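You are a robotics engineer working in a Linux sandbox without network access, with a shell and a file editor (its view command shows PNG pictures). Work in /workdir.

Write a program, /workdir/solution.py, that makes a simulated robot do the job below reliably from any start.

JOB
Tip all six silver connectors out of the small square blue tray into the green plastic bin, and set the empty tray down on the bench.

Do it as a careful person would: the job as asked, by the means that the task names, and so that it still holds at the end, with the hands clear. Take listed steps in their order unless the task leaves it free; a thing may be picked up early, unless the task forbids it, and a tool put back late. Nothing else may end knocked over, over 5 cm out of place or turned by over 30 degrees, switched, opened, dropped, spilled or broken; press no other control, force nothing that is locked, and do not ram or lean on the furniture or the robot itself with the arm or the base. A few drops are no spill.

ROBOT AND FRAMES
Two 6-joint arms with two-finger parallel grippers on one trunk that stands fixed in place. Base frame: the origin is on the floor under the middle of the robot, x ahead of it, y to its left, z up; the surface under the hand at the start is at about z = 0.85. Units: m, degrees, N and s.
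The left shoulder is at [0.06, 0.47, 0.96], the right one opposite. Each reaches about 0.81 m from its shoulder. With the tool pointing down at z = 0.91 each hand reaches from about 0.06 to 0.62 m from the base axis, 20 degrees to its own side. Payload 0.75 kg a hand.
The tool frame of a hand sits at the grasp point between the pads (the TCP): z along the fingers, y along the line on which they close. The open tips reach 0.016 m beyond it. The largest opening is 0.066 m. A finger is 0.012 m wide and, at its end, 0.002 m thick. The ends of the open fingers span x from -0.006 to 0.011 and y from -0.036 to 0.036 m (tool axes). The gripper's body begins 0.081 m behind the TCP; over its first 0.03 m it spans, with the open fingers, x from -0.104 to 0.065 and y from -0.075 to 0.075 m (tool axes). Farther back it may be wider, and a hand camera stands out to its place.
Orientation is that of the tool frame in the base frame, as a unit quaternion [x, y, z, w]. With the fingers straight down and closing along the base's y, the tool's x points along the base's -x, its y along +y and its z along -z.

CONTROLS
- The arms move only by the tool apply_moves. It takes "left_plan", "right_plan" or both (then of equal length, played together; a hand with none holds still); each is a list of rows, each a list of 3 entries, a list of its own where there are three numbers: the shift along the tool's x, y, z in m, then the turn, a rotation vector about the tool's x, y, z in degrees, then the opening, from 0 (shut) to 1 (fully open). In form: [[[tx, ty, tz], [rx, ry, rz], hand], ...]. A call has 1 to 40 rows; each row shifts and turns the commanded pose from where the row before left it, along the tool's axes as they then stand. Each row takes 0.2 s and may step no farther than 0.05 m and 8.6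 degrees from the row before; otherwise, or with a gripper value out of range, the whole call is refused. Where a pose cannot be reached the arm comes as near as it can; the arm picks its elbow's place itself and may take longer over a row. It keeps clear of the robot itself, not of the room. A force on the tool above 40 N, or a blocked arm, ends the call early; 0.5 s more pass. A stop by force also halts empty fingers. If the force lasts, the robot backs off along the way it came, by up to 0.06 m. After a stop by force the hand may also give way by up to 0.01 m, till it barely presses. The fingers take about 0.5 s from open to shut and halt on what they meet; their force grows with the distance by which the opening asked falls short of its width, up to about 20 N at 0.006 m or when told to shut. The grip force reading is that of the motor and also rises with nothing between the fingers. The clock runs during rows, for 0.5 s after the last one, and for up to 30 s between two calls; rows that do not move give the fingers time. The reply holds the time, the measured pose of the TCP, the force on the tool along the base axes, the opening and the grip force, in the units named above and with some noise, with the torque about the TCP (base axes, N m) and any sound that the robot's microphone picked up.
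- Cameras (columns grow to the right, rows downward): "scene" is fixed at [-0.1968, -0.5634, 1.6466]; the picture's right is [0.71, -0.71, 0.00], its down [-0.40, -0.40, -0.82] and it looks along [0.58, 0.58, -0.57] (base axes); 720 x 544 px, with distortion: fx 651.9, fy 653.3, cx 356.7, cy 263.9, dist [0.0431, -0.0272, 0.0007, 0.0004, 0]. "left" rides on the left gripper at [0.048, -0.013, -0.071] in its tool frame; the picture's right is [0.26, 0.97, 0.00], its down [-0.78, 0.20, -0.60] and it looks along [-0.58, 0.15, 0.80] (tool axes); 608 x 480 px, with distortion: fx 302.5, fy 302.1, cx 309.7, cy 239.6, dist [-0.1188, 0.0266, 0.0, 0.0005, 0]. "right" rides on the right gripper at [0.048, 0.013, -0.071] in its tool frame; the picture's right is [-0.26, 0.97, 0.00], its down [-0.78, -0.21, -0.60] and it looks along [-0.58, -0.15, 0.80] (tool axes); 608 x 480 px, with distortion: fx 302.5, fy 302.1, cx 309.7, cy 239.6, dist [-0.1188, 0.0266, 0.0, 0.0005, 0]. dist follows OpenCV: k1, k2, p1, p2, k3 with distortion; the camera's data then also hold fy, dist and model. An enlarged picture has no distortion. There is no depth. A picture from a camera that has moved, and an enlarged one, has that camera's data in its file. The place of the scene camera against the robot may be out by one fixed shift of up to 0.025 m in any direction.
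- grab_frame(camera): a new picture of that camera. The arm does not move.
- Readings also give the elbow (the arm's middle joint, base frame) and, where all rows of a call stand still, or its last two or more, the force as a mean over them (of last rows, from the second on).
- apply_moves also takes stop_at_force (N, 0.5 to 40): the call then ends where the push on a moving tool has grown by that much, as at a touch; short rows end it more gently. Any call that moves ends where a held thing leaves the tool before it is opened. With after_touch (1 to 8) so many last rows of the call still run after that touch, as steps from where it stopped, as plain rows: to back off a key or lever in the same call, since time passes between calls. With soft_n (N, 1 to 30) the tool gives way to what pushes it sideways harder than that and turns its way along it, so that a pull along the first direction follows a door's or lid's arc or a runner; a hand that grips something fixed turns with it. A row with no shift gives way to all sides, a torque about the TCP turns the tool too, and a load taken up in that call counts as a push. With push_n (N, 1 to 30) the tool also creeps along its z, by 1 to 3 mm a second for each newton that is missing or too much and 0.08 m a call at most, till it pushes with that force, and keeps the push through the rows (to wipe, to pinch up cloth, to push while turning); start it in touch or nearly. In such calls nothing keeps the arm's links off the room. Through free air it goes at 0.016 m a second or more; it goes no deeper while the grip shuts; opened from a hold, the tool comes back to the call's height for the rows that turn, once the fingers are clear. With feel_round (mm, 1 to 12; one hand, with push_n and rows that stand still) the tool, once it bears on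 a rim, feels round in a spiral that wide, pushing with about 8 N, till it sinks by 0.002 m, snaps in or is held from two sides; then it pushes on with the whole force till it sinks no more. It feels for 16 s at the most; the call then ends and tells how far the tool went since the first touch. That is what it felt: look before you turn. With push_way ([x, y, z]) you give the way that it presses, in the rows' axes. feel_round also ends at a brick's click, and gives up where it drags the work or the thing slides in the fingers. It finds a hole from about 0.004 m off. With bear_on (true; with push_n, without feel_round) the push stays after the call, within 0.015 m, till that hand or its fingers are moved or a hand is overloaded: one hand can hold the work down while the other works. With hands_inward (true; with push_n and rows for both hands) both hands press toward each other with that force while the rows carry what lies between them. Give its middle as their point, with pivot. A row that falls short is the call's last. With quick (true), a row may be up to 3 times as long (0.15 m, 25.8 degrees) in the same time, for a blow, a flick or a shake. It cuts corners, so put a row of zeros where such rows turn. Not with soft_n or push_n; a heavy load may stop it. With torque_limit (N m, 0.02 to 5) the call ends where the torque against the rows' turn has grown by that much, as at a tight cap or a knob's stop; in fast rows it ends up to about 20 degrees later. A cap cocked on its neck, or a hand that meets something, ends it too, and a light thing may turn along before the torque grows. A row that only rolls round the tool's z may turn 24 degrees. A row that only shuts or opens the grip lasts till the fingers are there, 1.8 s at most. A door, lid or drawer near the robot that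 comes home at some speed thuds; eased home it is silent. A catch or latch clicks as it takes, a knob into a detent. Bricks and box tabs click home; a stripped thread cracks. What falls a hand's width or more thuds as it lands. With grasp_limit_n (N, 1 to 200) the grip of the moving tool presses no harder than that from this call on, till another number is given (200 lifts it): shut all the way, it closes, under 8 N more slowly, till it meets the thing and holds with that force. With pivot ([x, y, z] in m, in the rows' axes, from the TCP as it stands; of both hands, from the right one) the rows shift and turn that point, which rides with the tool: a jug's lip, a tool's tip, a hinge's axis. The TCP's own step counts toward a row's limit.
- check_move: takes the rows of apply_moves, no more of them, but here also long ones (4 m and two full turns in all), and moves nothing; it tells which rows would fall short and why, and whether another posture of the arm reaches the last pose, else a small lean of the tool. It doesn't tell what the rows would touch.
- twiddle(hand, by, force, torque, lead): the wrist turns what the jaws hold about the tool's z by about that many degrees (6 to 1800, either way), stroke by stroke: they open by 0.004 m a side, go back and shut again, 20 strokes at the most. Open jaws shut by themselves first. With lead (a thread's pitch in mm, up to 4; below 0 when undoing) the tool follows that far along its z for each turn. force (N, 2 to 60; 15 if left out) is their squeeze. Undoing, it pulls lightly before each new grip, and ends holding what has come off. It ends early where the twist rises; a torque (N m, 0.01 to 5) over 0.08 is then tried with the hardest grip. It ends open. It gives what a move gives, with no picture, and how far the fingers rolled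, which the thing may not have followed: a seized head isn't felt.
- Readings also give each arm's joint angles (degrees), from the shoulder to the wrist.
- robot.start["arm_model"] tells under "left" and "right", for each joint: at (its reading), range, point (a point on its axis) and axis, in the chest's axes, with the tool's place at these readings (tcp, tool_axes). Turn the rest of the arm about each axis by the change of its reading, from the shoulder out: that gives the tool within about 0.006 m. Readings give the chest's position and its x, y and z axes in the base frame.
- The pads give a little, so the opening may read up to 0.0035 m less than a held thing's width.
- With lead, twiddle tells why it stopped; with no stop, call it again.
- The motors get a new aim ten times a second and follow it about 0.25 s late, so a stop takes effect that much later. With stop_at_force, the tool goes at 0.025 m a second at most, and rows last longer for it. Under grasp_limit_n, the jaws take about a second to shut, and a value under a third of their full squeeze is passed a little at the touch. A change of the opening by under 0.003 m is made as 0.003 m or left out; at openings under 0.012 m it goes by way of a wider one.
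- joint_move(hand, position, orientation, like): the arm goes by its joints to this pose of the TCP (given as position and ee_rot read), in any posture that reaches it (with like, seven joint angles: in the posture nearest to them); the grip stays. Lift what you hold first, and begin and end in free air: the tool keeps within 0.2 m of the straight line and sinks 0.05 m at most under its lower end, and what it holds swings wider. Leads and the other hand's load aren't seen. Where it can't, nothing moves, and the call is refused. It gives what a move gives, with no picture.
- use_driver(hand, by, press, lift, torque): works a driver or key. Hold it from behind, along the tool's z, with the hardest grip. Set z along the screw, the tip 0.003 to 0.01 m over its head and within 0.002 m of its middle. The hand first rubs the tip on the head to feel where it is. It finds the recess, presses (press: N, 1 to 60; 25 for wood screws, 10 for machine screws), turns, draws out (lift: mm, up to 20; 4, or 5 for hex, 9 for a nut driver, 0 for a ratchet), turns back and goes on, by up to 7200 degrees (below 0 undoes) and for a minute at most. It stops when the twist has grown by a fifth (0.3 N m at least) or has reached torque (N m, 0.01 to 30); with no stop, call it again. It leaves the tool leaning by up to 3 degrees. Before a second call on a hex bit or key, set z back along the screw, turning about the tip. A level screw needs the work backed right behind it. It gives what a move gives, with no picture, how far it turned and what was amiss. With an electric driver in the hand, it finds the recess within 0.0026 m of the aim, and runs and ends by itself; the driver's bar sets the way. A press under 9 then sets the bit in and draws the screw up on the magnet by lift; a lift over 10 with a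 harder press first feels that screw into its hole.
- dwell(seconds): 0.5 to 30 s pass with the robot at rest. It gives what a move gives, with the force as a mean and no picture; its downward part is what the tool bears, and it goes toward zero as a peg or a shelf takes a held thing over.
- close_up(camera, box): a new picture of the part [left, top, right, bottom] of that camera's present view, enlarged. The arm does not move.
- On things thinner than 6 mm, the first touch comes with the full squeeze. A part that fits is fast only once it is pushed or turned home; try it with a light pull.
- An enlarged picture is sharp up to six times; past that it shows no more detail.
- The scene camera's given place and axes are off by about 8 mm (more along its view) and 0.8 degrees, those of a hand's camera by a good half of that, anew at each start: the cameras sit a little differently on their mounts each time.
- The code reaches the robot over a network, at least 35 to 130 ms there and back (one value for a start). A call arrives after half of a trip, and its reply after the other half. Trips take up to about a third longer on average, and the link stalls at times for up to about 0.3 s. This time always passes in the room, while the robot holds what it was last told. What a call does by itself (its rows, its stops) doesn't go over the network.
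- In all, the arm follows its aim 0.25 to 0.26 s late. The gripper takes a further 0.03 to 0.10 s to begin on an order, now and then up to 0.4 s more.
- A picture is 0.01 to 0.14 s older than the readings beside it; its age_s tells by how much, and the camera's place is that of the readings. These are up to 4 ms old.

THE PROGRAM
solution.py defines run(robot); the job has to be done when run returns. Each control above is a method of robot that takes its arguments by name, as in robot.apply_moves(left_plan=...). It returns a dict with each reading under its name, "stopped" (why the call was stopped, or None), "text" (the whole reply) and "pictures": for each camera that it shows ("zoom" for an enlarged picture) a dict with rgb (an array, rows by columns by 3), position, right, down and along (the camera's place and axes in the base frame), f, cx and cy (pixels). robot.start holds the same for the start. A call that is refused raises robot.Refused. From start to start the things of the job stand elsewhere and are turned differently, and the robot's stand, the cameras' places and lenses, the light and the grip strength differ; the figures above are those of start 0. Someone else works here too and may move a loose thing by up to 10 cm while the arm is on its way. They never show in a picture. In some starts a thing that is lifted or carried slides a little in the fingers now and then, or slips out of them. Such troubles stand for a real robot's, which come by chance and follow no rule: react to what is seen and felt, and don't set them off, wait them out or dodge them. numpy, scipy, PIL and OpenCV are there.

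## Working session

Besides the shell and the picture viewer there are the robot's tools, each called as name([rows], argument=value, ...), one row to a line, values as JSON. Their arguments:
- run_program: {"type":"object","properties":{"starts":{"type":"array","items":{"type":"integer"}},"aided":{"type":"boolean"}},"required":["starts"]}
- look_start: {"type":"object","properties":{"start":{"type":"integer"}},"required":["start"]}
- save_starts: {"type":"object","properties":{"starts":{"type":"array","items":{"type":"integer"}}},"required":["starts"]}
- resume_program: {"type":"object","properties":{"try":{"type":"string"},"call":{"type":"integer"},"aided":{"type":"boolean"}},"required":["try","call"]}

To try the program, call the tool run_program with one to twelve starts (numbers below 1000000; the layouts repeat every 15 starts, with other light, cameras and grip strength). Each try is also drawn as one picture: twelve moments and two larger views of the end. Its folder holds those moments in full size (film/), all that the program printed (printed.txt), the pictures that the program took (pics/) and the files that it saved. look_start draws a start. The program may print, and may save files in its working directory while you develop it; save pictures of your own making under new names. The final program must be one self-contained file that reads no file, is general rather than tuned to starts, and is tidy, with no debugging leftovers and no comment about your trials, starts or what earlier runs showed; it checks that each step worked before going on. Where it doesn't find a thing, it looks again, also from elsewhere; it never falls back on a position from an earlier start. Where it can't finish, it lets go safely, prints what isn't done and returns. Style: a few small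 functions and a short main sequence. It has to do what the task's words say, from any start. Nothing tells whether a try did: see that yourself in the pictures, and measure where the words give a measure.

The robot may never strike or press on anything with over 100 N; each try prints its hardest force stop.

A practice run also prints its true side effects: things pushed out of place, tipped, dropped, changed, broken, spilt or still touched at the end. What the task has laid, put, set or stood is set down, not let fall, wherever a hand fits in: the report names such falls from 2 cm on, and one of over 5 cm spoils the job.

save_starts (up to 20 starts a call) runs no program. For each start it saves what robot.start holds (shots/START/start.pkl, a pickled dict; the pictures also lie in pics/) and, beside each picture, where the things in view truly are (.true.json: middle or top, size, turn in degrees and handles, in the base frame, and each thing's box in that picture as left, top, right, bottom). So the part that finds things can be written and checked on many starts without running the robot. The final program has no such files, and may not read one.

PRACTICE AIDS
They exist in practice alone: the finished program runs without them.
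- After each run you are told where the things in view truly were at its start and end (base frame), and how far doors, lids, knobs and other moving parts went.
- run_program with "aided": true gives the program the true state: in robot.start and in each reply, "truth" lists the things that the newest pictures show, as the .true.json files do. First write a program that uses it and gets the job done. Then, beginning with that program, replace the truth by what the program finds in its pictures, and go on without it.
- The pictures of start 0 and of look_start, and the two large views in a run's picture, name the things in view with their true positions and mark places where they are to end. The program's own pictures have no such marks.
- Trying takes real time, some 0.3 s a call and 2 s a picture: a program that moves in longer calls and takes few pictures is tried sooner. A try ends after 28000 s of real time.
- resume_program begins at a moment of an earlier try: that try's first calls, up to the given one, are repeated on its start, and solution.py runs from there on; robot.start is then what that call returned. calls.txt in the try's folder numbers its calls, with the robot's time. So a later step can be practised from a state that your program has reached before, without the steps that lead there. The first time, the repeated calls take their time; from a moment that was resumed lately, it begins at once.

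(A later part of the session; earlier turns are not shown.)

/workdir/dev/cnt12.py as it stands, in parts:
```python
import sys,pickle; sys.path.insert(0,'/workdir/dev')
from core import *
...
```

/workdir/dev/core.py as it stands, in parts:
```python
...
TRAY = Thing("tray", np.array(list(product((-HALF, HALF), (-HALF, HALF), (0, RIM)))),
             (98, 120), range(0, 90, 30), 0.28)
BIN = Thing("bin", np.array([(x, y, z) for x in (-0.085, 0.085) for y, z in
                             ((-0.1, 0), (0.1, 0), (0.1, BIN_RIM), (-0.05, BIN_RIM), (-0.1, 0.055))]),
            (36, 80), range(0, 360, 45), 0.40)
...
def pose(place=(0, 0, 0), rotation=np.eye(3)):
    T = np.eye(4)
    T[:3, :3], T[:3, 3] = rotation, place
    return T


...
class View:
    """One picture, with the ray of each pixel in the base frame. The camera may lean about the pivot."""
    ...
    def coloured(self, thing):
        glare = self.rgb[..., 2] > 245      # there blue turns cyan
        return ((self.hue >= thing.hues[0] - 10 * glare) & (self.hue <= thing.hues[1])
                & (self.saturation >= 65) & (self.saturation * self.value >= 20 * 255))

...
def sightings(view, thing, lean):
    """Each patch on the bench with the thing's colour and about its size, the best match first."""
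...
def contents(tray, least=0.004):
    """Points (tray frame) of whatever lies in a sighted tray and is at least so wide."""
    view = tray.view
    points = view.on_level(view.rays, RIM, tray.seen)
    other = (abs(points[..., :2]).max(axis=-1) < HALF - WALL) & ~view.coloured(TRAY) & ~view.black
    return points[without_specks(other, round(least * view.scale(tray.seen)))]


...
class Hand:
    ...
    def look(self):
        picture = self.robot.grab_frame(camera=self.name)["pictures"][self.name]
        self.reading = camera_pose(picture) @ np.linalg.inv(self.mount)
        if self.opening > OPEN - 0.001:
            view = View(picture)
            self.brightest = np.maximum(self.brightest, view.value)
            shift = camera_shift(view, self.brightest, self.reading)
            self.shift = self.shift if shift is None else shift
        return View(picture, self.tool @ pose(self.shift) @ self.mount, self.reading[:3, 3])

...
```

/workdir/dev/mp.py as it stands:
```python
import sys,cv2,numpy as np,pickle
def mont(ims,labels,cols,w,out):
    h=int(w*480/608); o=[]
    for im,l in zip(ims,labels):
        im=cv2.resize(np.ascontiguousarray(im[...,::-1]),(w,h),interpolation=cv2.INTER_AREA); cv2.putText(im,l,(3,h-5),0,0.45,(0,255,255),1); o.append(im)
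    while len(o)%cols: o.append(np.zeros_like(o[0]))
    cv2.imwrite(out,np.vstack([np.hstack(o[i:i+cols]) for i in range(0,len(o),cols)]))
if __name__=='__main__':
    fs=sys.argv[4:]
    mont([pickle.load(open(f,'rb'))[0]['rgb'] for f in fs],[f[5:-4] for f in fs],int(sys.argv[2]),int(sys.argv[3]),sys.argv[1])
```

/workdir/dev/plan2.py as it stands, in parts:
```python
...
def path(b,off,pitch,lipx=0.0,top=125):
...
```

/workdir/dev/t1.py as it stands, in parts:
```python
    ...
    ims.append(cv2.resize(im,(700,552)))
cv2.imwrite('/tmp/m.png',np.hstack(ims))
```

```bash
cd /workdir && for s in 107 108 111; do echo $s; cut -c1-70 runs/029_start$s/calls.txt | awk '{printf "%s | ", $0} END {print ""}' | sed 's/apply_moves/am/g; s/grab_frame/gf/g' | cut -c1-1700; done; ls runs/029_start107/pics | grep png | tr '\n' ' '; ls runs/029_start105/pics | grep png | tr '\n' ' '
```

```text
107
1 0.2 s gf | 2 3.0 s am | 3 3.1 s gf | 4 5.3 s am | 5 5.4 s gf | 6 5.6 s gf | 7 8.2 s am | 8 8.3 s gf | 9 9.4 s am | 10 9.6 s gf | 11 11.8 s am | 12 11.9 s gf | 13 15.3 s am | 14 15.4 s gf | 15 18.3 s am | 16 18.4 s gf | 17 20.7 s am | 18 20.8 s gf | 19 22.1 s am | 20 22.2 s gf | 21 23.5 s am | 22 23.6 s gf | 23 25.5 s am | 24 26.9 s am | 25 29.5 s am | 26 29.6 s gf | 27 30.1 s gf | 28 33.2 s am | 29 33.3 s gf | 30 41.8 s am | 31 43.0 s am | 32 48.6 s am | 33 51.7 s am | 34 51.8 s gf | 35 54.1 s am | 36 55.9 s am | 37 57.3 s am | 38 59.2 s am | 39 62.0 s am | 40 62.1 s gf | 41 65.3 s am | 42 70.5 s am | 43 70.6 s gf | 44 70.9 s close_up | 45 71.8 s am | 46 75.8 s am | 
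108
1 0.2 s gf | 2 2.9 s am | 3 3.0 s gf | 4 5.1 s am | 5 5.2 s gf | 6 5.5 s gf | 7 8.1 s am | 8 8.3 s gf | 9 9.3 s am | 10 9.4 s gf | 11 11.8 s am | 12 11.9 s gf | 13 13.6 s am | 14 13.7 s gf | 15 16.8 s am | 16 16.9 s gf | 17 19.1 s am | 18 19.2 s gf | 19 20.5 s am | 20 20.6 s gf | 21 21.8 s am | 22 21.9 s gf | 23 23.9 s am | 24 25.3 s am | 25 28.0 s am | 26 28.1 s gf | 27 28.3 s gf | 28 30.7 s am | 29 30.9 s gf | 30 39.4 s am | 31 40.7 s am | 32 46.3 s am | 33 48.6 s am | 34 48.7 s gf | 35 51.1 s am | 36 52.9 s am | 37 54.4 s am | 38 56.2 s am | 39 59.0 s am | 40 59.2 s gf | 41 62.5 s am | 42 67.8 s am | 43 67.9 s gf | 44 68.2 s close_up | 45 69.1 s am | 46 73.3 s am | 
111
1 0.2 s gf | 2 2.7 s am | 3 2.7 s gf | 4 4.8 s am | 5 4.9 s gf | 6 5.1 s gf | 7 7.2 s am | 8 7.3 s gf | 9 9.2 s am | 10 9.3 s gf | 11 10.9 s am | 12 11.0 s gf | 13 14.0 s am | 14 14.1 s gf | 15 17.4 s am | 16 17.4 s gf | 17 19.1 s am | 18 19.2 s gf | 19 20.4 s am | 20 20.5 s gf | 21 21.5 s am | 22 21.6 s gf | 23 23.5 s am | 24 25.1 s am | 25 27.6 s am | 26 27.7 s gf | 27 27.8 s gf | 28 30.7 s am | 29 30.7 s gf | 30 39.2 s am | 31 40.4 s am | 32 45.9 s am | 33 48.7 s am | 34 48.7 s gf | 35 51.0 s am | 36 53.0 s am | 37 54.4 s am | 38 56.2 s am | 39 58.9 s am | 40 59.0 s gf | 41 61.8 s am | 42 66.9 s am | 43 67.1 s gf | 44 67.3 s close_up | 45 68.1 s am | 46 72.1 s am | 
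000_left.png 000_right.png 000_scene.png 001_scene.png 003_left.png 006_left.png 007_scene.png 009_right.png 011_right.png 014_right.png 016_right.png 019_right.png 021_right.png 023_right.png 026_right.png 031_right.png 032_left.png 034_left.png 041_left.png 049_right.png 054_left.png 055_zoom.png 000_left.png 000_right.png 000_scene.png 001_scene.png 003_left.png 006_left.png 007_scene.png 009_right.png 012_right.png 014_right.png 016_right.png 018_right.png 023_right.png 024_left.png 027_left.png 034_left.png 042_right.png 046_left.png 047_zoom.png 
```

View /workdir/runs/030_start119/film.png

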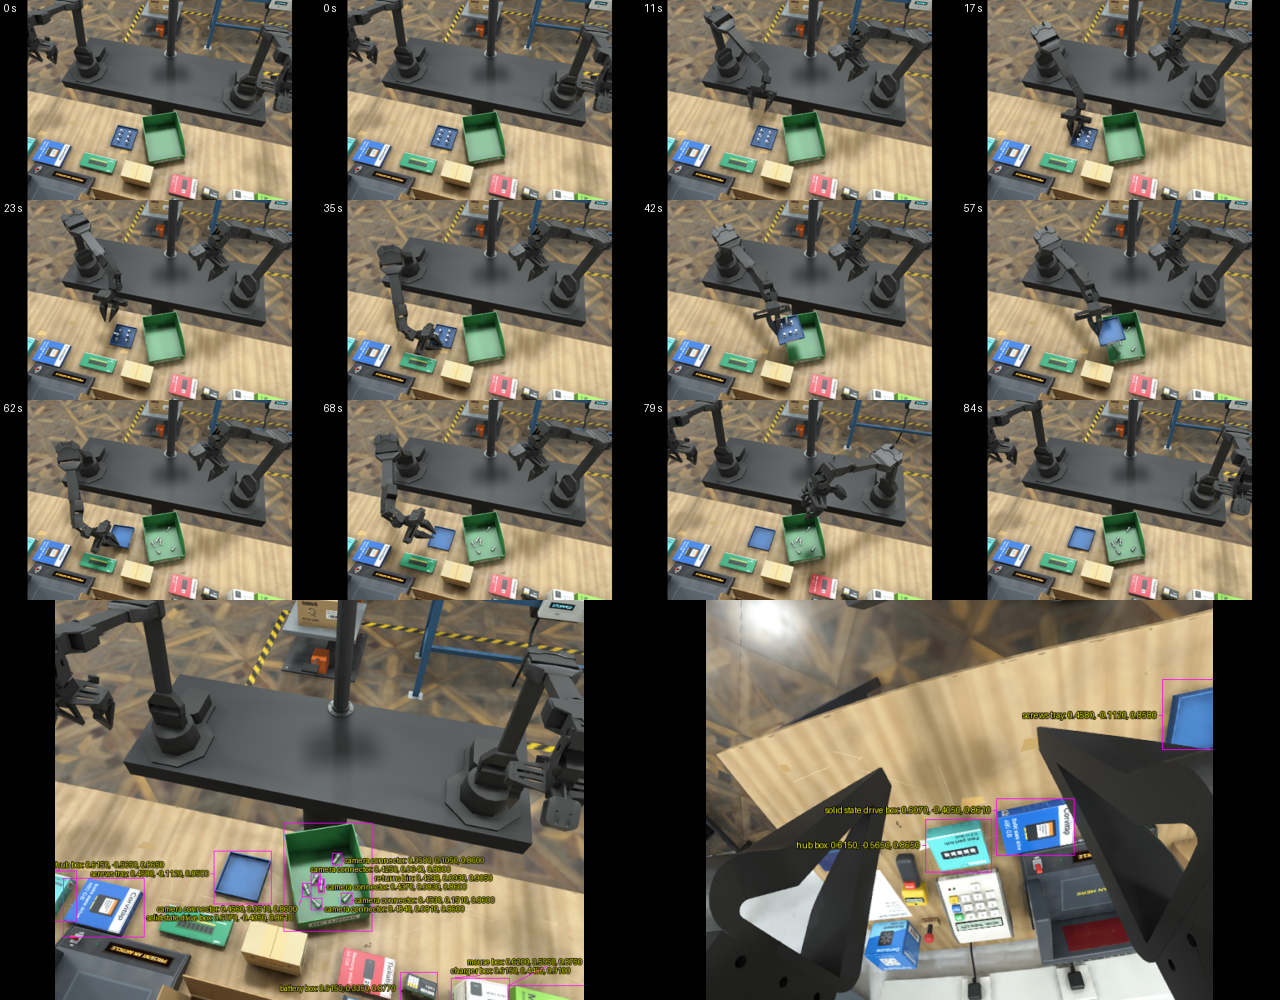

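```bash
cd /workdir && cat > dev/t2.py <<'E'
import sys,glob,json; sys.path.insert(0,'/workdir/dev')
from core import *
from PIL import Image
from mp import mont
def load(f):
    j=json.load(open(f[:-4]+'.json')); j['rgb']=np.array(Image.open(f).convert('RGB')); return j
ims=[];lab=[]
for d in sys.argv[1:]:
    fs=sorted(glob.glob(d+'/pics/*_scene.png'))[2:3]+sorted(glob.glob(d+'/pics/*_right.png'))[1:5]
    for f in fs:
        p=load(f)
        if 'f' not in p: p['f']=p['fx']
        S=sightings(View(p),TRAY,1 if 'scene' in f else 3)
        print(f[5:],[(s.pose[:2,3].round(2).tolist(),round(float(s.edge),2),round(float(s.fill),2),len(contents(s)),len(contents(s,.026))) for s in S if s.edge*s.fill>.2])
        ims.append(p['rgb']);lab.append(f[9:-4].replace('/pics',''))
mont(ims,lab,5,300,'/tmp/m.png')
E
python dev/t2.py runs/029_start107 runs/029_start108 runs/029_start111
```

```text
029_start107/pics/007_scene.png [([0.57, -0.41], 0.64, 0.68, 392, 0), ([0.43, -0.19], 0.76, 0.48, 1272, 991), ([0.64, -0.73], 0.66, 0.35, 773, 154)]
029_start107/pics/009_right.png [([0.56, -0.46], 0.99, 0.76, 3076, 2842), ([0.58, -0.66], 0.88, 0.62, 2237, 0)]
029_start107/pics/011_right.png [([0.56, -0.45], 0.96, 0.77, 3514, 3094)]
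029_start107/pics/014_right.png [([0.53, -0.46], 0.74, 0.55, 3932, 3374)]
029_start107/pics/016_right.png [([0.4, -0.15], 1.0, 0.91, 1070, 0), ([0.54, -0.45], 0.95, 0.57, 3323, 3030)]
029_start108/pics/007_scene.png [([0.56, -0.32], 0.52, 0.71, 413, 0)]
029_start108/pics/009_right.png [([0.55, -0.36], 0.93, 0.8, 2384, 1606)]
029_start108/pics/011_right.png [([0.55, -0.36], 0.96, 0.77, 2892, 2740)]
029_start108/pics/014_right.png [([0.4, -0.05], 1.0, 0.92, 657, 0), ([0.55, -0.34], 0.46, 0.71, 1837, 509)]
029_start108/pics/016_right.png [([0.4, -0.05], 1.0, 0.91, 1007, 0)]
029_start111/pics/006_scene.png [([0.51, -0.46], 1.0, 0.9, 98, 0), ([0.34, -0.14], 1.0, 0.87, 259, 0)]
029_start111/pics/008_right.png [([0.5, -0.47], 0.95, 0.77, 3130, 2848), ([0.53, -0.65], 0.96, 0.54, 2381, 0)]
029_start111/pics/010_right.png [([0.52, -0.5], 0.76, 0.75, 4370, 3739)]
029_start111/pics/013_right.png [([0.51, -0.48], 0.93, 0.77, 3685, 3285), ([0.53, -0.69], 0.69, 0.49, 1926, 0)]
029_start111/pics/015_right.png [([0.35, -0.15], 1.0, 0.92, 831, 0)]
```

View /tmp/m.png

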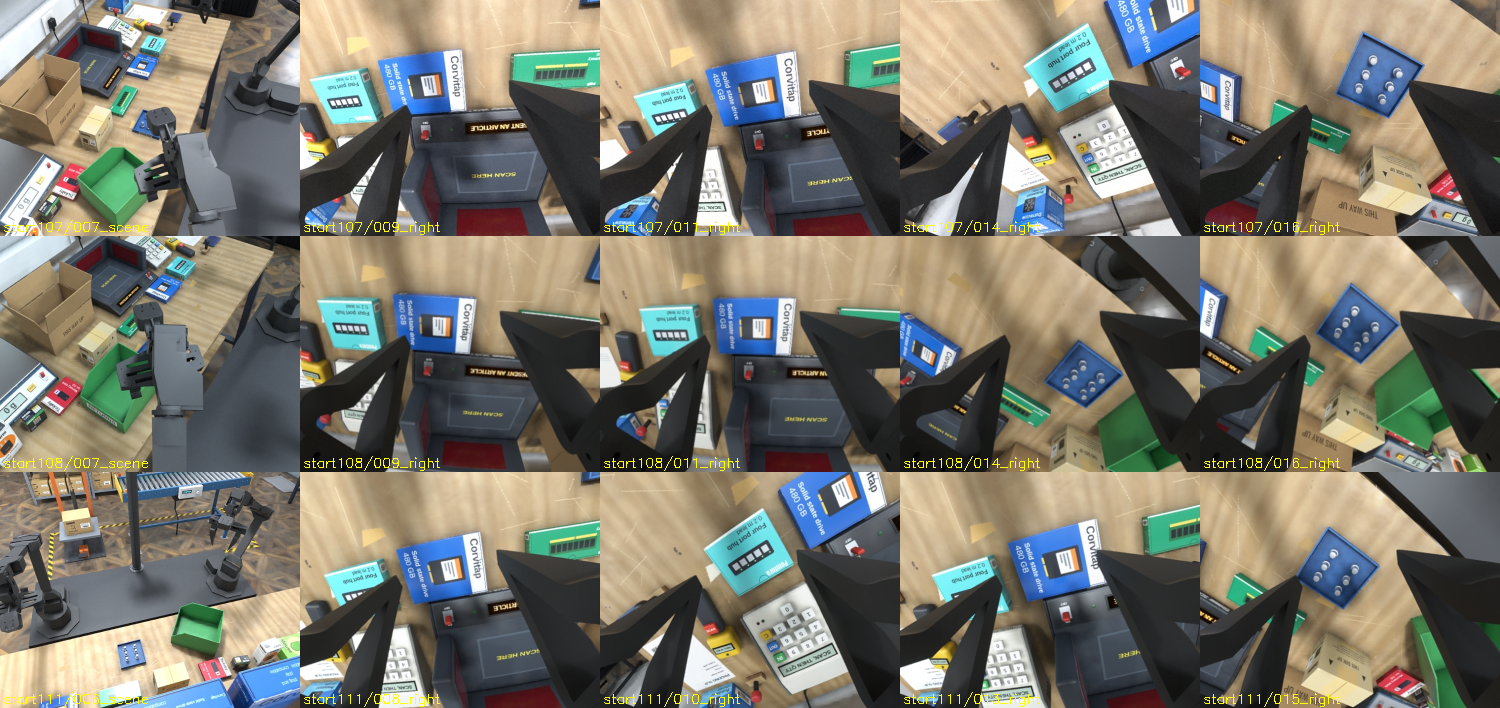

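run_program(starts=[2310,4711,9002,15003,27184,31415,50016,66667,80018,123459])

```text
start 2310: the program ran to its end; ended at 68 s after 40 calls; force stops 0; side effects: none; picture: runs/031_start2310/film.png
truly, at the start (base frame, m): screws tray middle [0.35, -0.1, 0.858], turned -180.0 degrees; returns bin middle [0.295, 0.132, 0.905], turned -40.0 degrees; camera connector middle [0.375, -0.078, 0.867], turned -180.0 degrees; camera connector middle [0.35, -0.078, 0.867], turned -180.0 degrees; camera connector middle [0.325, -0.078, 0.867], turned -180.0 degrees; camera connector middle [0.375, -0.122, 0.867], turned -180.0 degrees; camera connector middle [0.35, -0.122, 0.867], turned -180.0 degrees; camera connector middle [0.325, -0.122, 0.867], turned -180.0 degrees; charger box middle [0.515, 0.445, 0.91], turned -86.0 degrees; solid state drive box middle [0.507, -0.405, 0.861], turned 0.0 degrees; hub box middle [0.515, -0.565, 0.865], turned -90.0 degrees; mouse box middle [0.52, 0.595, 0.875], turned 0.0 degrees; battery box middle [0.515, 0.335, 0.877], turned -96.0 degrees; scan station power switch middle [0.593, -0.415, 0.892], turned to 50.0 degrees (shut 0.0, open 50.0); label printer power switch middle [0.636, 0.497, 0.901], turned to 50.0 degrees (shut 0.0, open 50.0); stock terminal 0 key middle [0.631, -0.559, 0.883], slid to -0.0 (shut 0.0, open 0.004)
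truly, at the end (base frame, m): screws tray middle [0.354, -0.102, 0.858], turned 180.0 degrees; returns bin middle [0.295, 0.132, 0.905], turned -41.0 degrees; camera connector middle [0.256, 0.143, 0.86], turned 49.0 degrees; camera connector middle [0.273, 0.047, 0.867], turned -113.0 degrees; camera connector middle [0.214, 0.096, 0.86], turned -53.0 degrees; camera connector middle [0.192, 0.126, 0.86], turned -26.0 degrees; camera connector middle [0.296, 0.096, 0.86], turned 15.0 degrees; camera connector middle [0.272, 0.182, 0.86], turned 169.0 degrees; charger box middle [0.515, 0.445, 0.91], turned -86.0 degrees; solid state drive box middle [0.507, -0.405, 0.861], turned 0.0 degrees; hub box middle [0.515, -0.565, 0.865], turned -90.0 degrees; battery box middle [0.515, 0.335, 0.877], turned -96.0 degrees; mouse box middle [0.52, 0.595, 0.875], turned 0.0 degrees; scan station power switch middle [0.593, -0.415, 0.892], turned to 50.0 degrees (shut 0.0, open 50.0); label printer power switch middle [0.636, 0.497, 0.901], turned to 50.0 degrees (shut 0.0, open 50.0); memory stick box middle [0.508, 0.225, 0.858], turned 0.0 degrees
truly, parts that move: scan station power switch turns from 0 (shut) to 50 (open) degrees: 50 at the start, 50 to 50 on the way, 50 at the end; label printer power switch turns from 0 (shut) to 50 (open) degrees: 50 at the start, 50 to 50 on the way, 50 at the end; stock terminal 0 key slides from 0 (shut) to 4 (open) mm: -0 at the start, -0 to -0 on the way, -0 at the end; stock terminal 1 key slides from 0 (shut) to 4 (open) mm: -0 at the start, -0 to -0 on the way, -0 at the end; order carton first long flap turns from 0 (shut) to 105 (open) degrees: 100.6 at the start, 100.6 to 100.6 on the way, 100.6 at the end; order carton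 second end flap turns from 0 (shut) to 105 (open) degrees: 109.5 at the start, 109.5 to 109.5 on the way, 109.5 at the end; parcel scale power switch turns from 0 (shut) to 50 (open) degrees: 50 at the start, 50 to 50 on the way, 50 at the end; parcel scale tare key slides from 0 (shut) to 4 (open) mm: -0 at the start, -0 to -0 on the way, -0 at the end
Done

start 4711: the program ran to its end; ended at 67 s after 40 calls; force stops 0; side effects: none; picture: runs/031_start4711/film.png
truly, at the start (base frame, m): screws tray middle [0.35, -0.05, 0.858], turned -180.0 degrees; returns bin middle [0.293, 0.222, 0.905], turned 144.0 degrees; camera connector middle [0.375, -0.028, 0.867], turned -180.0 degrees; camera connector middle [0.35, -0.028, 0.867], turned -180.0 degrees; camera connector middle [0.325, -0.028, 0.867], turned -180.0 degrees; camera connector middle [0.375, -0.072, 0.867], turned -180.0 degrees; camera connector middle [0.35, -0.072, 0.867], turned -180.0 degrees; camera connector middle [0.325, -0.072, 0.867], turned -180.0 degrees; hub box middle [0.515, -0.515, 0.865], turned -90.0 degrees; solid state drive box middle [0.507, -0.355, 0.861], turned 0.0 degrees; scan station power switch middle [0.593, -0.365, 0.892], turned to 50.0 degrees (shut 0.0, open 50.0); adapter box middle [0.515, 0.075, 0.899], turned 0.0 degrees; stock terminal 0 key middle [0.631, -0.509, 0.883], slid to -0.0 (shut 0.0, open 0.004); memory stick box middle [0.508, 0.275, 0.858], turned 0.0 degrees; hand scanner scan key middle [0.592, -0.654, 0.883], slid to -0.0 (shut 0.0, open 0.004); stock terminal 1 key middle [0.655, -0.48, 0.892], slid to -0.0 (shut 0.0, open 0.004)
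truly, at the end (base frame, m): screws tray middle [0.355, -0.046, 0.858], turned -180.0 degrees; returns bin middle [0.293, 0.222, 0.905], turned 144.0 degrees; camera connector middle [0.288, 0.221, 0.86], turned -74.0 degrees; camera connector middle [0.375, 0.229, 0.86], turned -157.0 degrees; camera connector middle [0.33, 0.242, 0.86], turned -52.0 degrees; camera connector middle [0.233, 0.203, 0.86], turned -7.0 degrees; camera connector middle [0.207, 0.219, 0.86], turned -139.0 degrees; camera connector middle [0.257, 0.218, 0.86], turned -28.0 degrees; hub box middle [0.515, -0.515, 0.865], turned -90.0 degrees; solid state drive box middle [0.507, -0.355, 0.861], turned 0.0 degrees; scan station power switch middle [0.593, -0.365, 0.892], turned to 50.0 degrees (shut 0.0, open 50.0); packed stamp middle [0.485, -0.715, 0.883], turned -90.0 degrees; stock terminal 0 key middle [0.631, -0.509, 0.883], slid to -0.0 (shut 0.0, open 0.004); adapter box middle [0.515, 0.075, 0.899], turned 0.0 degrees; memory stick box middle [0.508, 0.275, 0.858], turned 0.0 degrees; hand scanner scan key middle [0.592, -0.654, 0.883], slid to -0.0 (shut 0.0, open 0.004)
truly, parts that move: scan station power switch turns from 0 (shut) to 50 (open) degrees: 50 at the start, 50 to 50 on the way, 50 at the end; stock terminal 0 key slides from 0 (shut) to 4 (open) mm: -0 at the start, -0 to -0 on the way, -0 at the end; hand scanner scan key slides from 0 (shut) to 4 (open) mm: -0 at the start, -0 to -0 on the way, -0 at the end; stock terminal 1 key slides from 0 (shut) to 4 (open) mm: -0 at the start, -0 to -0 on the way, -0 at the end; stock terminal 2 key slides from 0 (shut) to 4 (open) mm: -0 at the start, -0 to -0 on the way, -0 at the end; stock terminal 3 key slides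 from 0 (shut) to 4 (open) mm: -0 at the start, -0 to -0 on the way, -0 at the end; order carton first long flap turns from 0 (shut) to 105 (open) degrees: 100.6 at the start, 100.6 to 100.6 on the way, 100.6 at the end; order carton second end flap turns from 0 (shut) to 105 (open) degrees: 109.5 at the start, 109.5 to 109.5 on the way, 109.5 at the end
Done

start 9002: the program ran to its end; ended at 70 s after 42 calls; force stops 0; side effects: none; picture: runs/031_start9002/film.png
truly, at the start (base frame, m): screws tray middle [0.4, -0.15, 0.858], turned -180.0 degrees; returns bin middle [0.39, 0.14, 0.905], turned -20.0 degrees; camera connector middle [0.425, -0.128, 0.867], turned -180.0 degrees; camera connector middle [0.4, -0.128, 0.867], turned -180.0 degrees; camera connector middle [0.375, -0.128, 0.867], turned -180.0 degrees; camera connector middle [0.425, -0.172, 0.867], turned -180.0 degrees; camera connector middle [0.4, -0.172, 0.867], turned -180.0 degrees; camera connector middle [0.375, -0.172, 0.867], turned -180.0 degrees; charger box middle [0.565, 0.395, 0.91], turned -86.0 degrees; solid state drive box middle [0.557, -0.455, 0.861], turned 0.0 degrees; mouse box middle [0.57, 0.545, 0.875], turned 0.0 degrees; hub box middle [0.565, -0.615, 0.865], turned -90.0 degrees; battery box middle [0.565, 0.285, 0.877], turned -96.0 degrees; scan station power switch middle [0.643, -0.465, 0.892], turned to 50.0 degrees (shut 0.0, open 50.0)
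truly, at the end (base frame, m): screws tray middle [0.402, -0.149, 0.858], turned -179.0 degrees; returns bin middle [0.39, 0.14, 0.905], turned -20.0 degrees; camera connector middle [0.47, 0.179, 0.867], turned 74.0 degrees; camera connector middle [0.423, 0.177, 0.86], turned 95.0 degrees; camera connector middle [0.425, 0.1, 0.86], turned 9.0 degrees; camera connector middle [0.415, 0.154, 0.86], turned -107.0 degrees; camera connector middle [0.363, 0.08, 0.86], turned -156.0 degrees; camera connector middle [0.436, 0.138, 0.86], turned 164.0 degrees; solid state drive box middle [0.557, -0.455, 0.861], turned 0.0 degrees; mouse box middle [0.57, 0.545, 0.875], turned 0.0 degrees; hub box middle [0.565, -0.615, 0.865], turned -90.0 degrees; battery box middle [0.565, 0.285, 0.877], turned -96.0 degrees; scan station power switch middle [0.643, -0.465, 0.892], turned to 50.0 degrees (shut 0.0, open 50.0)
truly, parts that move: scan station power switch turns from 0 (shut) to 50 (open) degrees: 50 at the start, 50 to 50 on the way, 50 at the end; parcel scale power switch turns from 0 (shut) to 50 (open) degrees: 50 at the start, 50 to 50 on the way, 50 at the end; parcel scale tare key slides from 0 (shut) to 4 (open) mm: -0 at the start, -0 to -0 on the way, -0 at the end; order carton first long flap turns from 0 (shut) to 105 (open) degrees: 100.6 at the start, 100.6 to 100.6 on the way, 100.6 at the end; order carton second end flap turns from 0 (shut) to 105 (open) degrees: 109.5 at the start, 109.5 to 109.5 on the way, 109.5 at the end; order carton first end flap turns from 0 (shut) to 105 (open) degrees: 109.6 at the start, 109.6 to 109.6 on the way, 109.6 at the end
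Done

start 15003: the program ran to its end; ended at 68 s after 40 calls; force stops 0; side effects: none; picture: runs/031_start15003/film.png
truly, at the start (base frame, m): screws tray middle [0.4, -0.05, 0.858], turned -180.0 degrees; returns bin middle [0.398, 0.166, 0.905], turned 179.0 degrees; camera connector middle [0.425, -0.028, 0.867], turned -180.0 degrees; camera connector middle [0.4, -0.028, 0.867], turned -180.0 degrees; camera connector middle [0.375, -0.028, 0.867], turned -180.0 degrees; camera connector middle [0.425, -0.072, 0.867], turned -180.0 degrees; camera connector middle [0.4, -0.072, 0.867], turned -180.0 degrees; camera connector middle [0.375, -0.072, 0.867], turned -180.0 degrees; charger box middle [0.565, 0.495, 0.91], turned -86.0 degrees; battery box middle [0.565, 0.385, 0.877], turned -96.0 degrees; hub box middle [0.565, -0.515, 0.865], turned -90.0 degrees; solid state drive box middle [0.557, -0.355, 0.861], turned 0.0 degrees; mouse box middle [0.57, 0.645, 0.875], turned 0.0 degrees; packed stamp middle [0.535, -0.715, 0.883], turned -90.0 degrees; memory stick box middle [0.558, 0.275, 0.858], turned 0.0 degrees; scan station power switch middle [0.643, -0.365, 0.892], turned to 50.0 degrees (shut 0.0, open 50.0)
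truly, at the end (base frame, m): screws tray middle [0.4, -0.048, 0.858], turned -179.0 degrees; returns bin middle [0.398, 0.166, 0.905], turned 179.0 degrees; camera connector middle [0.444, 0.172, 0.86], turned -169.0 degrees; camera connector middle [0.353, 0.197, 0.86], turned -100.0 degrees; camera connector middle [0.41, 0.18, 0.867], turned -170.0 degrees; camera connector middle [0.408, 0.247, 0.86], turned -15.0 degrees; camera connector middle [0.378, 0.136, 0.86], turned -153.0 degrees; camera connector middle [0.356, 0.143, 0.86], turned -20.0 degrees; charger box middle [0.565, 0.495, 0.91], turned -86.0 degrees; battery box middle [0.565, 0.385, 0.877], turned -96.0 degrees; hub box middle [0.565, -0.515, 0.865], turned -90.0 degrees; solid state drive box middle [0.557, -0.355, 0.861], turned 0.0 degrees; mouse box middle [0.57, 0.645, 0.875], turned 0.0 degrees; packed stamp middle [0.535, -0.715, 0.883], turned -90.0 degrees; memory stick box middle [0.558, 0.275, 0.858], turned 0.0 degrees; scan station power switch middle [0.643, -0.365, 0.892], turned to 50.0 degrees (shut 0.0, open 50.0)
truly, parts that move: scan station power switch turns from 0 (shut) to 50 (open) degrees: 50 at the start, 50 to 50 on the way, 50 at the end; order carton first long flap turns from 0 (shut) to 105 (open) degrees: 100.6 at the start, 100.6 to 100.6 on the way, 100.6 at the end; parcel scale power switch turns from 0 (shut) to 50 (open) degrees: 50 at the start, 50 to 50 on the way, 50 at the end; order carton second end flap turns from 0 (shut) to 105 (open) degrees: 109.5 at the start, 109.5 to 109.5 on the way, 109.5 at the end; parcel scale tare key slides from 0 (shut) to 4 (open) mm: -0 at the start, -0 to -0 on the way, -0 at the end; order carton first end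 flap turns from 0 (shut) to 105 (open) degrees: 109.6 at the start, 109.6 to 109.6 on the way, 109.6 at the end
Done

start 27184: the program ran to its end; ended at 66 s after 40 calls; force stops 0; side effects: none; picture: runs/031_start27184/film.png
truly, at the start (base frame, m): screws tray middle [0.55, -0.25, 0.858], turned 180.0 degrees; returns bin middle [0.483, 0.092, 0.905], turned 89.0 degrees; camera connector middle [0.575, -0.228, 0.867], turned 180.0 degrees; camera connector middle [0.55, -0.228, 0.867], turned 180.0 degrees; camera connector middle [0.525, -0.228, 0.867], turned 180.0 degrees; camera connector middle [0.575, -0.272, 0.867], turned 180.0 degrees; camera connector middle [0.55, -0.272, 0.867], turned 180.0 degrees; camera connector middle [0.525, -0.272, 0.867], turned 180.0 degrees
truly, at the end (base frame, m): screws tray middle [0.551, -0.25, 0.858], turned -180.0 degrees; returns bin middle [0.484, 0.092, 0.905], turned 89.0 degrees; camera connector middle [0.531, 0.083, 0.86], turned -33.0 degrees; camera connector middle [0.55, 0.059, 0.86], turned 7.0 degrees; camera connector middle [0.463, 0.035, 0.86], turned 62.0 degrees; camera connector middle [0.436, 0.148, 0.867], turned -51.0 degrees; camera connector middle [0.417, 0.027, 0.867], turned 116.0 degrees; camera connector middle [0.478, 0.142, 0.86], turned -12.0 degrees
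truly, parts that move: order carton first long flap turns from 0 (shut) to 105 (open) degrees: 100.6 at the start, 100.6 to 100.6 on the way, 100.6 at the end; order carton second end flap turns from 0 (shut) to 105 (open) degrees: 109.5 at the start, 109.5 to 109.5 on the way, 109.5 at the end; scan station power switch turns from 0 (shut) to 50 (open) degrees: 50 at the start, 50 to 50 on the way, 50 at the end; parcel scale power switch turns from 0 (shut) to 50 (open) degrees: 50 at the start, 50 to 50 on the way, 50 at the end; parcel scale tare key slides from 0 (shut) to 4 (open) mm: -0 at the start, -0 to -0 on the way, -0 at the end; order carton first end flap turns from 0 (shut) to 105 (open) degrees: 109.6 at the start, 109.6 to 109.6 on the way, 109.6 at the end
Done

start 31415: the program ran to its end; ended at 68 s after 40 calls; force stops 0; side effects: none; picture: runs/031_start31415/film.png
truly, at the start (base frame, m): screws tray middle [0.4, -0.1, 0.858], turned -180.0 degrees; returns bin middle [0.362, 0.12, 0.905], turned 7.0 degrees; camera connector middle [0.425, -0.078, 0.867], turned -180.0 degrees; camera connector middle [0.4, -0.078, 0.867], turned -180.0 degrees; camera connector middle [0.375, -0.078, 0.867], turned -180.0 degrees; camera connector middle [0.425, -0.122, 0.867], turned -180.0 degrees; camera connector middle [0.4, -0.122, 0.867], turned -180.0 degrees; camera connector middle [0.375, -0.122, 0.867], turned -180.0 degrees; charger box middle [0.565, 0.445, 0.91], turned -86.0 degrees; solid state drive box middle [0.557, -0.405, 0.861], turned 0.0 degrees; hub box middle [0.565, -0.565, 0.865], turned -90.0 degrees; battery box middle [0.565, 0.335, 0.877], turned -96.0 degrees; mouse box middle [0.57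, 0.595, 0.875], turned 0.0 degrees; scan station power switch middle [0.643, -0.415, 0.892], turned to 50.0 degrees (shut 0.0, open 50.0)
truly, at the end (base frame, m): screws tray middle [0.401, -0.101, 0.858], turned -179.0 degrees; returns bin middle [0.362, 0.12, 0.905], turned 7.0 degrees; camera connector middle [0.391, 0.099, 0.867], turned -152.0 degrees; camera connector middle [0.306, 0.163, 0.86], turned -41.0 degrees; camera connector middle [0.4, 0.042, 0.86], turned 150.0 degrees; camera connector middle [0.427, 0.137, 0.86], turned -141.0 degrees; camera connector middle [0.286, 0.193, 0.86], turned 69.0 degrees; camera connector middle [0.286, 0.167, 0.86], turned 152.0 degrees; charger box middle [0.565, 0.445, 0.91], turned -86.0 degrees; solid state drive box middle [0.557, -0.405, 0.861], turned 0.0 degrees; hub box middle [0.565, -0.565, 0.865], turned -90.0 degrees; mouse box middle [0.57, 0.595, 0.875], turned 0.0 degrees; scan station power switch middle [0.643, -0.415, 0.892], turned to 50.0 degrees (shut 0.0, open 50.0)
truly, parts that move: scan station power switch turns from 0 (shut) to 50 (open) degrees: 50 at the start, 50 to 50 on the way, 50 at the end; order carton first long flap turns from 0 (shut) to 105 (open) degrees: 100.6 at the start, 100.6 to 100.6 on the way, 100.6 at the end; order carton second end flap turns from 0 (shut) to 105 (open) degrees: 109.5 at the start, 109.5 to 109.5 on the way, 109.5 at the end; order carton first end flap turns from 0 (shut) to 105 (open) degrees: 109.6 at the start, 109.6 to 109.6 on the way, 109.6 at the end; parcel scale power switch turns from 0 (shut) to 50 (open) degrees: 50 at the start, 50 to 50 on the way, 50 at the end; parcel scale tare key slides from 0 (shut) to 4 (open) mm: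 -0 at the start, -0 to -0 on the way, -0 at the end
Done

start 50016: the program ran to its end; ended at 67 s after 40 calls; force stops 0; side effects: none; picture: runs/031_start50016/film.png
truly, at the start (base frame, m): screws tray middle [0.35, -0.15, 0.858], turned -180.0 degrees; returns bin middle [0.328, 0.168, 0.905], turned -34.0 degrees; camera connector middle [0.375, -0.128, 0.867], turned -180.0 degrees; camera connector middle [0.35, -0.128, 0.867], turned -180.0 degrees; camera connector middle [0.325, -0.128, 0.867], turned -180.0 degrees; camera connector middle [0.375, -0.172, 0.867], turned -180.0 degrees; camera connector middle [0.35, -0.172, 0.867], turned -180.0 degrees; camera connector middle [0.325, -0.172, 0.867], turned -180.0 degrees; charger box middle [0.515, 0.395, 0.91], turned -86.0 degrees; solid state drive box middle [0.507, -0.455, 0.861], turned 0.0 degrees; mouse box middle [0.52, 0.545, 0.875], turned 0.0 degrees; hub box middle [0.515, -0.615, 0.865], turned -90.0 degrees; scan station power switch middle [0.593, -0.465, 0.892], turned to 50.0 degrees (shut 0.0, open 50.0); battery box middle [0.515, 0.285, 0.877], turned -96.0 degrees; label printer power switch middle [0.636, 0.447, 0.901], turned to 50.0 degrees (shut 0.0, open 50.0); label printer return key middle [0.62, 0.57, 0.886], slid to -0.0 (shut 0.0, open 0.004)
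truly, at the end (base frame, m): screws tray middle [0.351, -0.147, 0.858], turned -179.0 degrees; returns bin middle [0.328, 0.168, 0.905], turned -34.0 degrees; camera connector middle [0.423, 0.203, 0.86], turned -156.0 degrees; camera connector middle [0.348, 0.147, 0.86], turned -167.0 degrees; camera connector middle [0.367, 0.124, 0.86], turned -121.0 degrees; camera connector middle [0.337, 0.248, 0.86], turned -38.0 degrees; camera connector middle [0.301, 0.164, 0.86], turned 37.0 degrees; camera connector middle [0.37, 0.139, 0.86], turned -127.0 degrees; charger box middle [0.515, 0.395, 0.91], turned -86.0 degrees; solid state drive box middle [0.507, -0.455, 0.861], turned 0.0 degrees; mouse box middle [0.52, 0.545, 0.875], turned 0.0 degrees; hub box middle [0.515, -0.615, 0.865], turned -90.0 degrees; scan station power switch middle [0.593, -0.465, 0.892], turned to 50.0 degrees (shut 0.0, open 50.0); battery box middle [0.515, 0.285, 0.877], turned -96.0 degrees; memory box middle [0.5, -0.225, 0.859], turned -90.0 degrees
truly, parts that move: scan station power switch turns from 0 (shut) to 50 (open) degrees: 50 at the start, 50 to 50 on the way, 50 at the end; label printer power switch turns from 0 (shut) to 50 (open) degrees: 50 at the start, 50 to 50 on the way, 50 at the end; label printer return key slides from 0 (shut) to 4 (open) mm: -0 at the start, -0 to -0 on the way, -0 at the end; parcel scale tare key slides from 0 (shut) to 4 (open) mm: -0 at the start, -0 to -0 on the way, -0 at the end; parcel scale power switch turns from 0 (shut) to 50 (open) degrees: 50 at the start, 50 to 50 on the way, 50 at the end; order carton first long flap turns from 0 (shut) to 105 (open) degrees: 100.6 at the start, 100.6 to 100.6 on the way, 100.6 at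 the end; order carton second end flap turns from 0 (shut) to 105 (open) degrees: 109.5 at the start, 109.5 to 109.5 on the way, 109.5 at the end; order carton first end flap turns from 0 (shut) to 105 (open) degrees: 109.6 at the start, 109.6 to 109.6 on the way, 109.6 at the end
Done

start 66667: the program ran to its end; ended at 67 s after 40 calls; force stops 0; side effects: none; picture: runs/031_start66667/film.png
truly, at the start (base frame, m): screws tray middle [0.45, -0.15, 0.858], turned -180.0 degrees; returns bin middle [0.394, 0.077, 0.905], turned 109.0 degrees; camera connector middle [0.475, -0.128, 0.867], turned -180.0 degrees; camera connector middle [0.45, -0.128, 0.867], turned -180.0 degrees; camera connector middle [0.425, -0.128, 0.867], turned -180.0 degrees; camera connector middle [0.475, -0.172, 0.867], turned -180.0 degrees; camera connector middle [0.45, -0.172, 0.867], turned -180.0 degrees; camera connector middle [0.425, -0.172, 0.867], turned -180.0 degrees; charger box middle [0.615, 0.395, 0.91], turned -86.0 degrees; solid state drive box middle [0.607, -0.455, 0.861], turned 0.0 degrees; mouse box middle [0.62, 0.545, 0.875], turned 0.0 degrees
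truly, at the end (base frame, m): screws tray middle [0.453, -0.149, 0.858], turned -179.0 degrees; returns bin middle [0.393, 0.077, 0.905], turned 109.0 degrees; camera connector middle [0.433, 0.041, 0.86], turned -123.0 degrees; camera connector middle [0.335, 0.01, 0.86], turned -151.0 degrees; camera connector middle [0.463, 0.111, 0.86], turned -170.0 degrees; camera connector middle [0.335, 0.127, 0.86], turned -21.0 degrees; camera connector middle [0.337, -0.013, 0.86], turned -115.0 degrees; camera connector middle [0.357, 0.134, 0.86], turned 145.0 degrees; charger box middle [0.615, 0.395, 0.91], turned -86.0 degrees; solid state drive box middle [0.607, -0.455, 0.861], turned 0.0 degrees; mouse box middle [0.62, 0.545, 0.875], turned 0.0 degrees; hub box middle [0.615, -0.615, 0.865], turned -90.0 degrees
truly, parts that move: order carton first long flap turns from 0 (shut) to 105 (open) degrees: 100.6 at the start, 100.6 to 100.6 on the way, 100.6 at the end; order carton second end flap turns from 0 (shut) to 105 (open) degrees: 109.5 at the start, 109.5 to 109.5 on the way, 109.5 at the end; scan station power switch turns from 0 (shut) to 50 (open) degrees: 50 at the start, 50 to 50 on the way, 50 at the end; parcel scale power switch turns from 0 (shut) to 50 (open) degrees: 50 at the start, 50 to 50 on the way, 50 at the end; parcel scale tare key slides from 0 (shut) to 4 (open) mm: -0 at the start, -0 to -0 on the way, -0 at the end; order carton first end flap turns from 0 (shut) to 105 (open) degrees: 109.6 at the start, 109.6 to 109.6 on the way, 109.6 at the end
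Done

start 80018: the program ran to its end; ended at 26 s after 23 calls; force stops 0; side effects: none; picture: runs/031_start80018/film.png
truly, at the start (base frame, m): screws tray middle [0.45, -0.15, 0.858], turned -180.0 degrees; returns bin middle [0.436, 0.057, 0.905], turned -103.0 degrees; camera connector middle [0.475, -0.128, 0.867], turned -180.0 degrees; camera connector middle [0.45, -0.128, 0.867], turned -180.0 degrees; camera connector middle [0.425, -0.128, 0.867], turned -180.0 degrees; camera connector middle [0.475, -0.172, 0.867], turned -180.0 degrees; camera connector middle [0.45, -0.172, 0.867], turned -180.0 degrees; camera connector middle [0.425, -0.172, 0.867], turned -180.0 degrees; charger box middle [0.615, 0.395, 0.91], turned -86.0 degrees; solid state drive box middle [0.607, -0.455, 0.861], turned 0.0 degrees; mouse box middle [0.62, 0.545, 0.875], turned 0.0 degrees
truly, at the end (base frame, m): screws tray middle [0.45, -0.15, 0.858], turned -180.0 degrees; returns bin middle [0.436, 0.057, 0.905], turned -103.0 degrees; camera connector middle [0.475, -0.128, 0.867], turned -180.0 degrees; camera connector middle [0.45, -0.128, 0.867], turned -180.0 degrees; camera connector middle [0.425, -0.128, 0.867], turned -180.0 degrees; camera connector middle [0.475, -0.172, 0.867], turned -180.0 degrees; camera connector middle [0.45, -0.172, 0.867], turned -180.0 degrees; camera connector middle [0.425, -0.172, 0.867], turned -180.0 degrees; charger box middle [0.615, 0.395, 0.91], turned -86.0 degrees; mouse box middle [0.62, 0.545, 0.875], turned 0.0 degrees; solid state drive box middle [0.607, -0.455, 0.861], turned 0.0 degrees
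truly, parts that move: order carton first long flap turns from 0 (shut) to 105 (open) degrees: 100.6 at the start, 100.6 to 100.6 on the way, 100.6 at the end; parcel scale power switch turns from 0 (shut) to 50 (open) degrees: 50 at the start, 50 to 50 on the way, 50 at the end; order carton second end flap turns from 0 (shut) to 105 (open) degrees: 109.5 at the start, 109.5 to 109.5 on the way, 109.5 at the end; parcel scale tare key slides from 0 (shut) to 4 (open) mm: -0 at the start, -0 to -0 on the way, -0 at the end; label printer power switch turns from 0 (shut) to 50 (open) degrees: 50 at the start, 50 to 50 on the way, 50 at the end; label printer return key slides from 0 (shut) to 4 (open) mm: -0 at the start, -0 to -0 on the way, -0 at the end; label printer ship key slides from 0 (shut) to 4 (open) mm: -0 at the start, -0 to -0 on the way, -0 at the end; tape feeder power switch turns from 0 (shut) to 50 (open) degrees: 50 at the start, 50 to 50 on the way, 50 at the end
Not done: the bin was not found

start 123459: the program ran to its end; ended at 67 s after 40 calls; force stops 0; side effects: none; picture: runs/031_start123459/film.png
truly, at the start (base frame, m): screws tray middle [0.4, -0.1, 0.858], turned -180.0 degrees; returns bin middle [0.377, 0.141, 0.905], turned -7.0 degrees; camera connector middle [0.425, -0.078, 0.867], turned -180.0 degrees; camera connector middle [0.4, -0.078, 0.867], turned -180.0 degrees; camera connector middle [0.375, -0.078, 0.867], turned -180.0 degrees; camera connector middle [0.425, -0.122, 0.867], turned -180.0 degrees; camera connector middle [0.4, -0.122, 0.867], turned -180.0 degrees; camera connector middle [0.375, -0.122, 0.867], turned -180.0 degrees; charger box middle [0.565, 0.445, 0.91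], turned -86.0 degrees; solid state drive box middle [0.557, -0.405, 0.861], turned 0.0 degrees; hub box middle [0.565, -0.565, 0.865], turned -90.0 degrees; battery box middle [0.565, 0.335, 0.877], turned -96.0 degrees; mouse box middle [0.57, 0.595, 0.875], turned 0.0 degrees; scan station power switch middle [0.643, -0.415, 0.892], turned to 50.0 degrees (shut 0.0, open 50.0)
truly, at the end (base frame, m): screws tray middle [0.404, -0.096, 0.858], turned -179.0 degrees; returns bin middle [0.378, 0.141, 0.905], turned -7.0 degrees; camera connector middle [0.451, 0.125, 0.86], turned 18.0 degrees; camera connector middle [0.438, 0.153, 0.86], turned 172.0 degrees; camera connector middle [0.41, 0.082, 0.86], turned -44.0 degrees; camera connector middle [0.451, 0.198, 0.86], turned 30.0 degrees; camera connector middle [0.385, 0.143, 0.86], turned -163.0 degrees; camera connector middle [0.424, 0.07, 0.86], turned 107.0 degrees; charger box middle [0.565, 0.445, 0.91], turned -86.0 degrees; solid state drive box middle [0.557, -0.405, 0.861], turned 0.0 degrees; hub box middle [0.565, -0.565, 0.865], turned -90.0 degrees; battery box middle [0.565, 0.335, 0.877], turned -96.0 degrees; mouse box middle [0.57, 0.595, 0.875], turned 0.0 degrees; scan station power switch middle [0.643, -0.415, 0.892], turned to 50.0 degrees (shut 0.0, open 50.0)
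truly, parts that move: scan station power switch turns from 0 (shut) to 50 (open) degrees: 50 at the start, 50 to 50 on the way, 50 at the end; parcel scale power switch turns from 0 (shut) to 50 (open) degrees: 50 at the start, 50 to 50 on the way, 50 at the end; order carton first long flap turns from 0 (shut) to 105 (open) degrees: 100.6 at the start, 100.6 to 100.6 on the way, 100.6 at the end; order carton second end flap turns from 0 (shut) to 105 (open) degrees: 109.5 at the start, 109.5 to 109.5 on the way, 109.5 at the end; parcel scale tare key slides from 0 (shut) to 4 (open) mm: -0 at the start, -0 to -0 on the way, -0 at the end; order carton first end flap turns from 0 (shut) to 105 (open) degrees: 109.6 at the start, 109.6 to 109.6 on the way, 109.6 at the end
Done
```

```bash
cd /workdir && cat > dev/t3.py <<'E'
import sys,glob,json; sys.path.insert(0,'/workdir/dev')
from core import *
from PIL import Image
from mp import mont
def load(f):
    j=json.load(open(f[:-4]+'.json')); j['rgb']=np.array(Image.open(f).convert('RGB')); j.setdefault('f',j.get('fx')); return j
if __name__=='__main__':
    ims=[];lab=[]
    d=sys.argv[1]
    for f in (sorted(glob.glob(d+'/pics/*_scene.png'))[1:2]+sorted(glob.glob(d+'/pics/*_left.png'))[1:])[:4]:
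        p=load(f); v=View(p)
        S=sightings(v,BIN,1 if 'scene' in f else 3)
        print(f[5:],[(s.pose[:2,3].round(2).tolist(),round(float(s.edge),2),round(float(s.fill),2)) for s in S])
        ims.append(p['rgb']);lab.append(f[9:-4].replace('/pics',''))
        o=p['rgb'].copy(); o[v.coloured(BIN)]=(255,0,255); ims.append(o); lab.append('')
    mont(ims[::2]+ims[1::2],lab[::2]+lab[1::2],4,380,'/tmp/m.png')
E
python dev/t3.py runs/031_start80018
```

```text
031_start80018/pics/001_scene.png [([0.42, 0.08], 0.98, 0.97), ([0.63, -0.26], 0.91, 0.31), ([0.66, 0.44], 0.59, 0.1)]
031_start80018/pics/003_left.png [([0.43, 0.07], 0.68, 0.96)]
031_start80018/pics/006_left.png [([0.44, 0.06], 1.0, 0.99)]
031_start80018/pics/008_left.png [([0.43, 0.07], 0.67, 0.96)]
```

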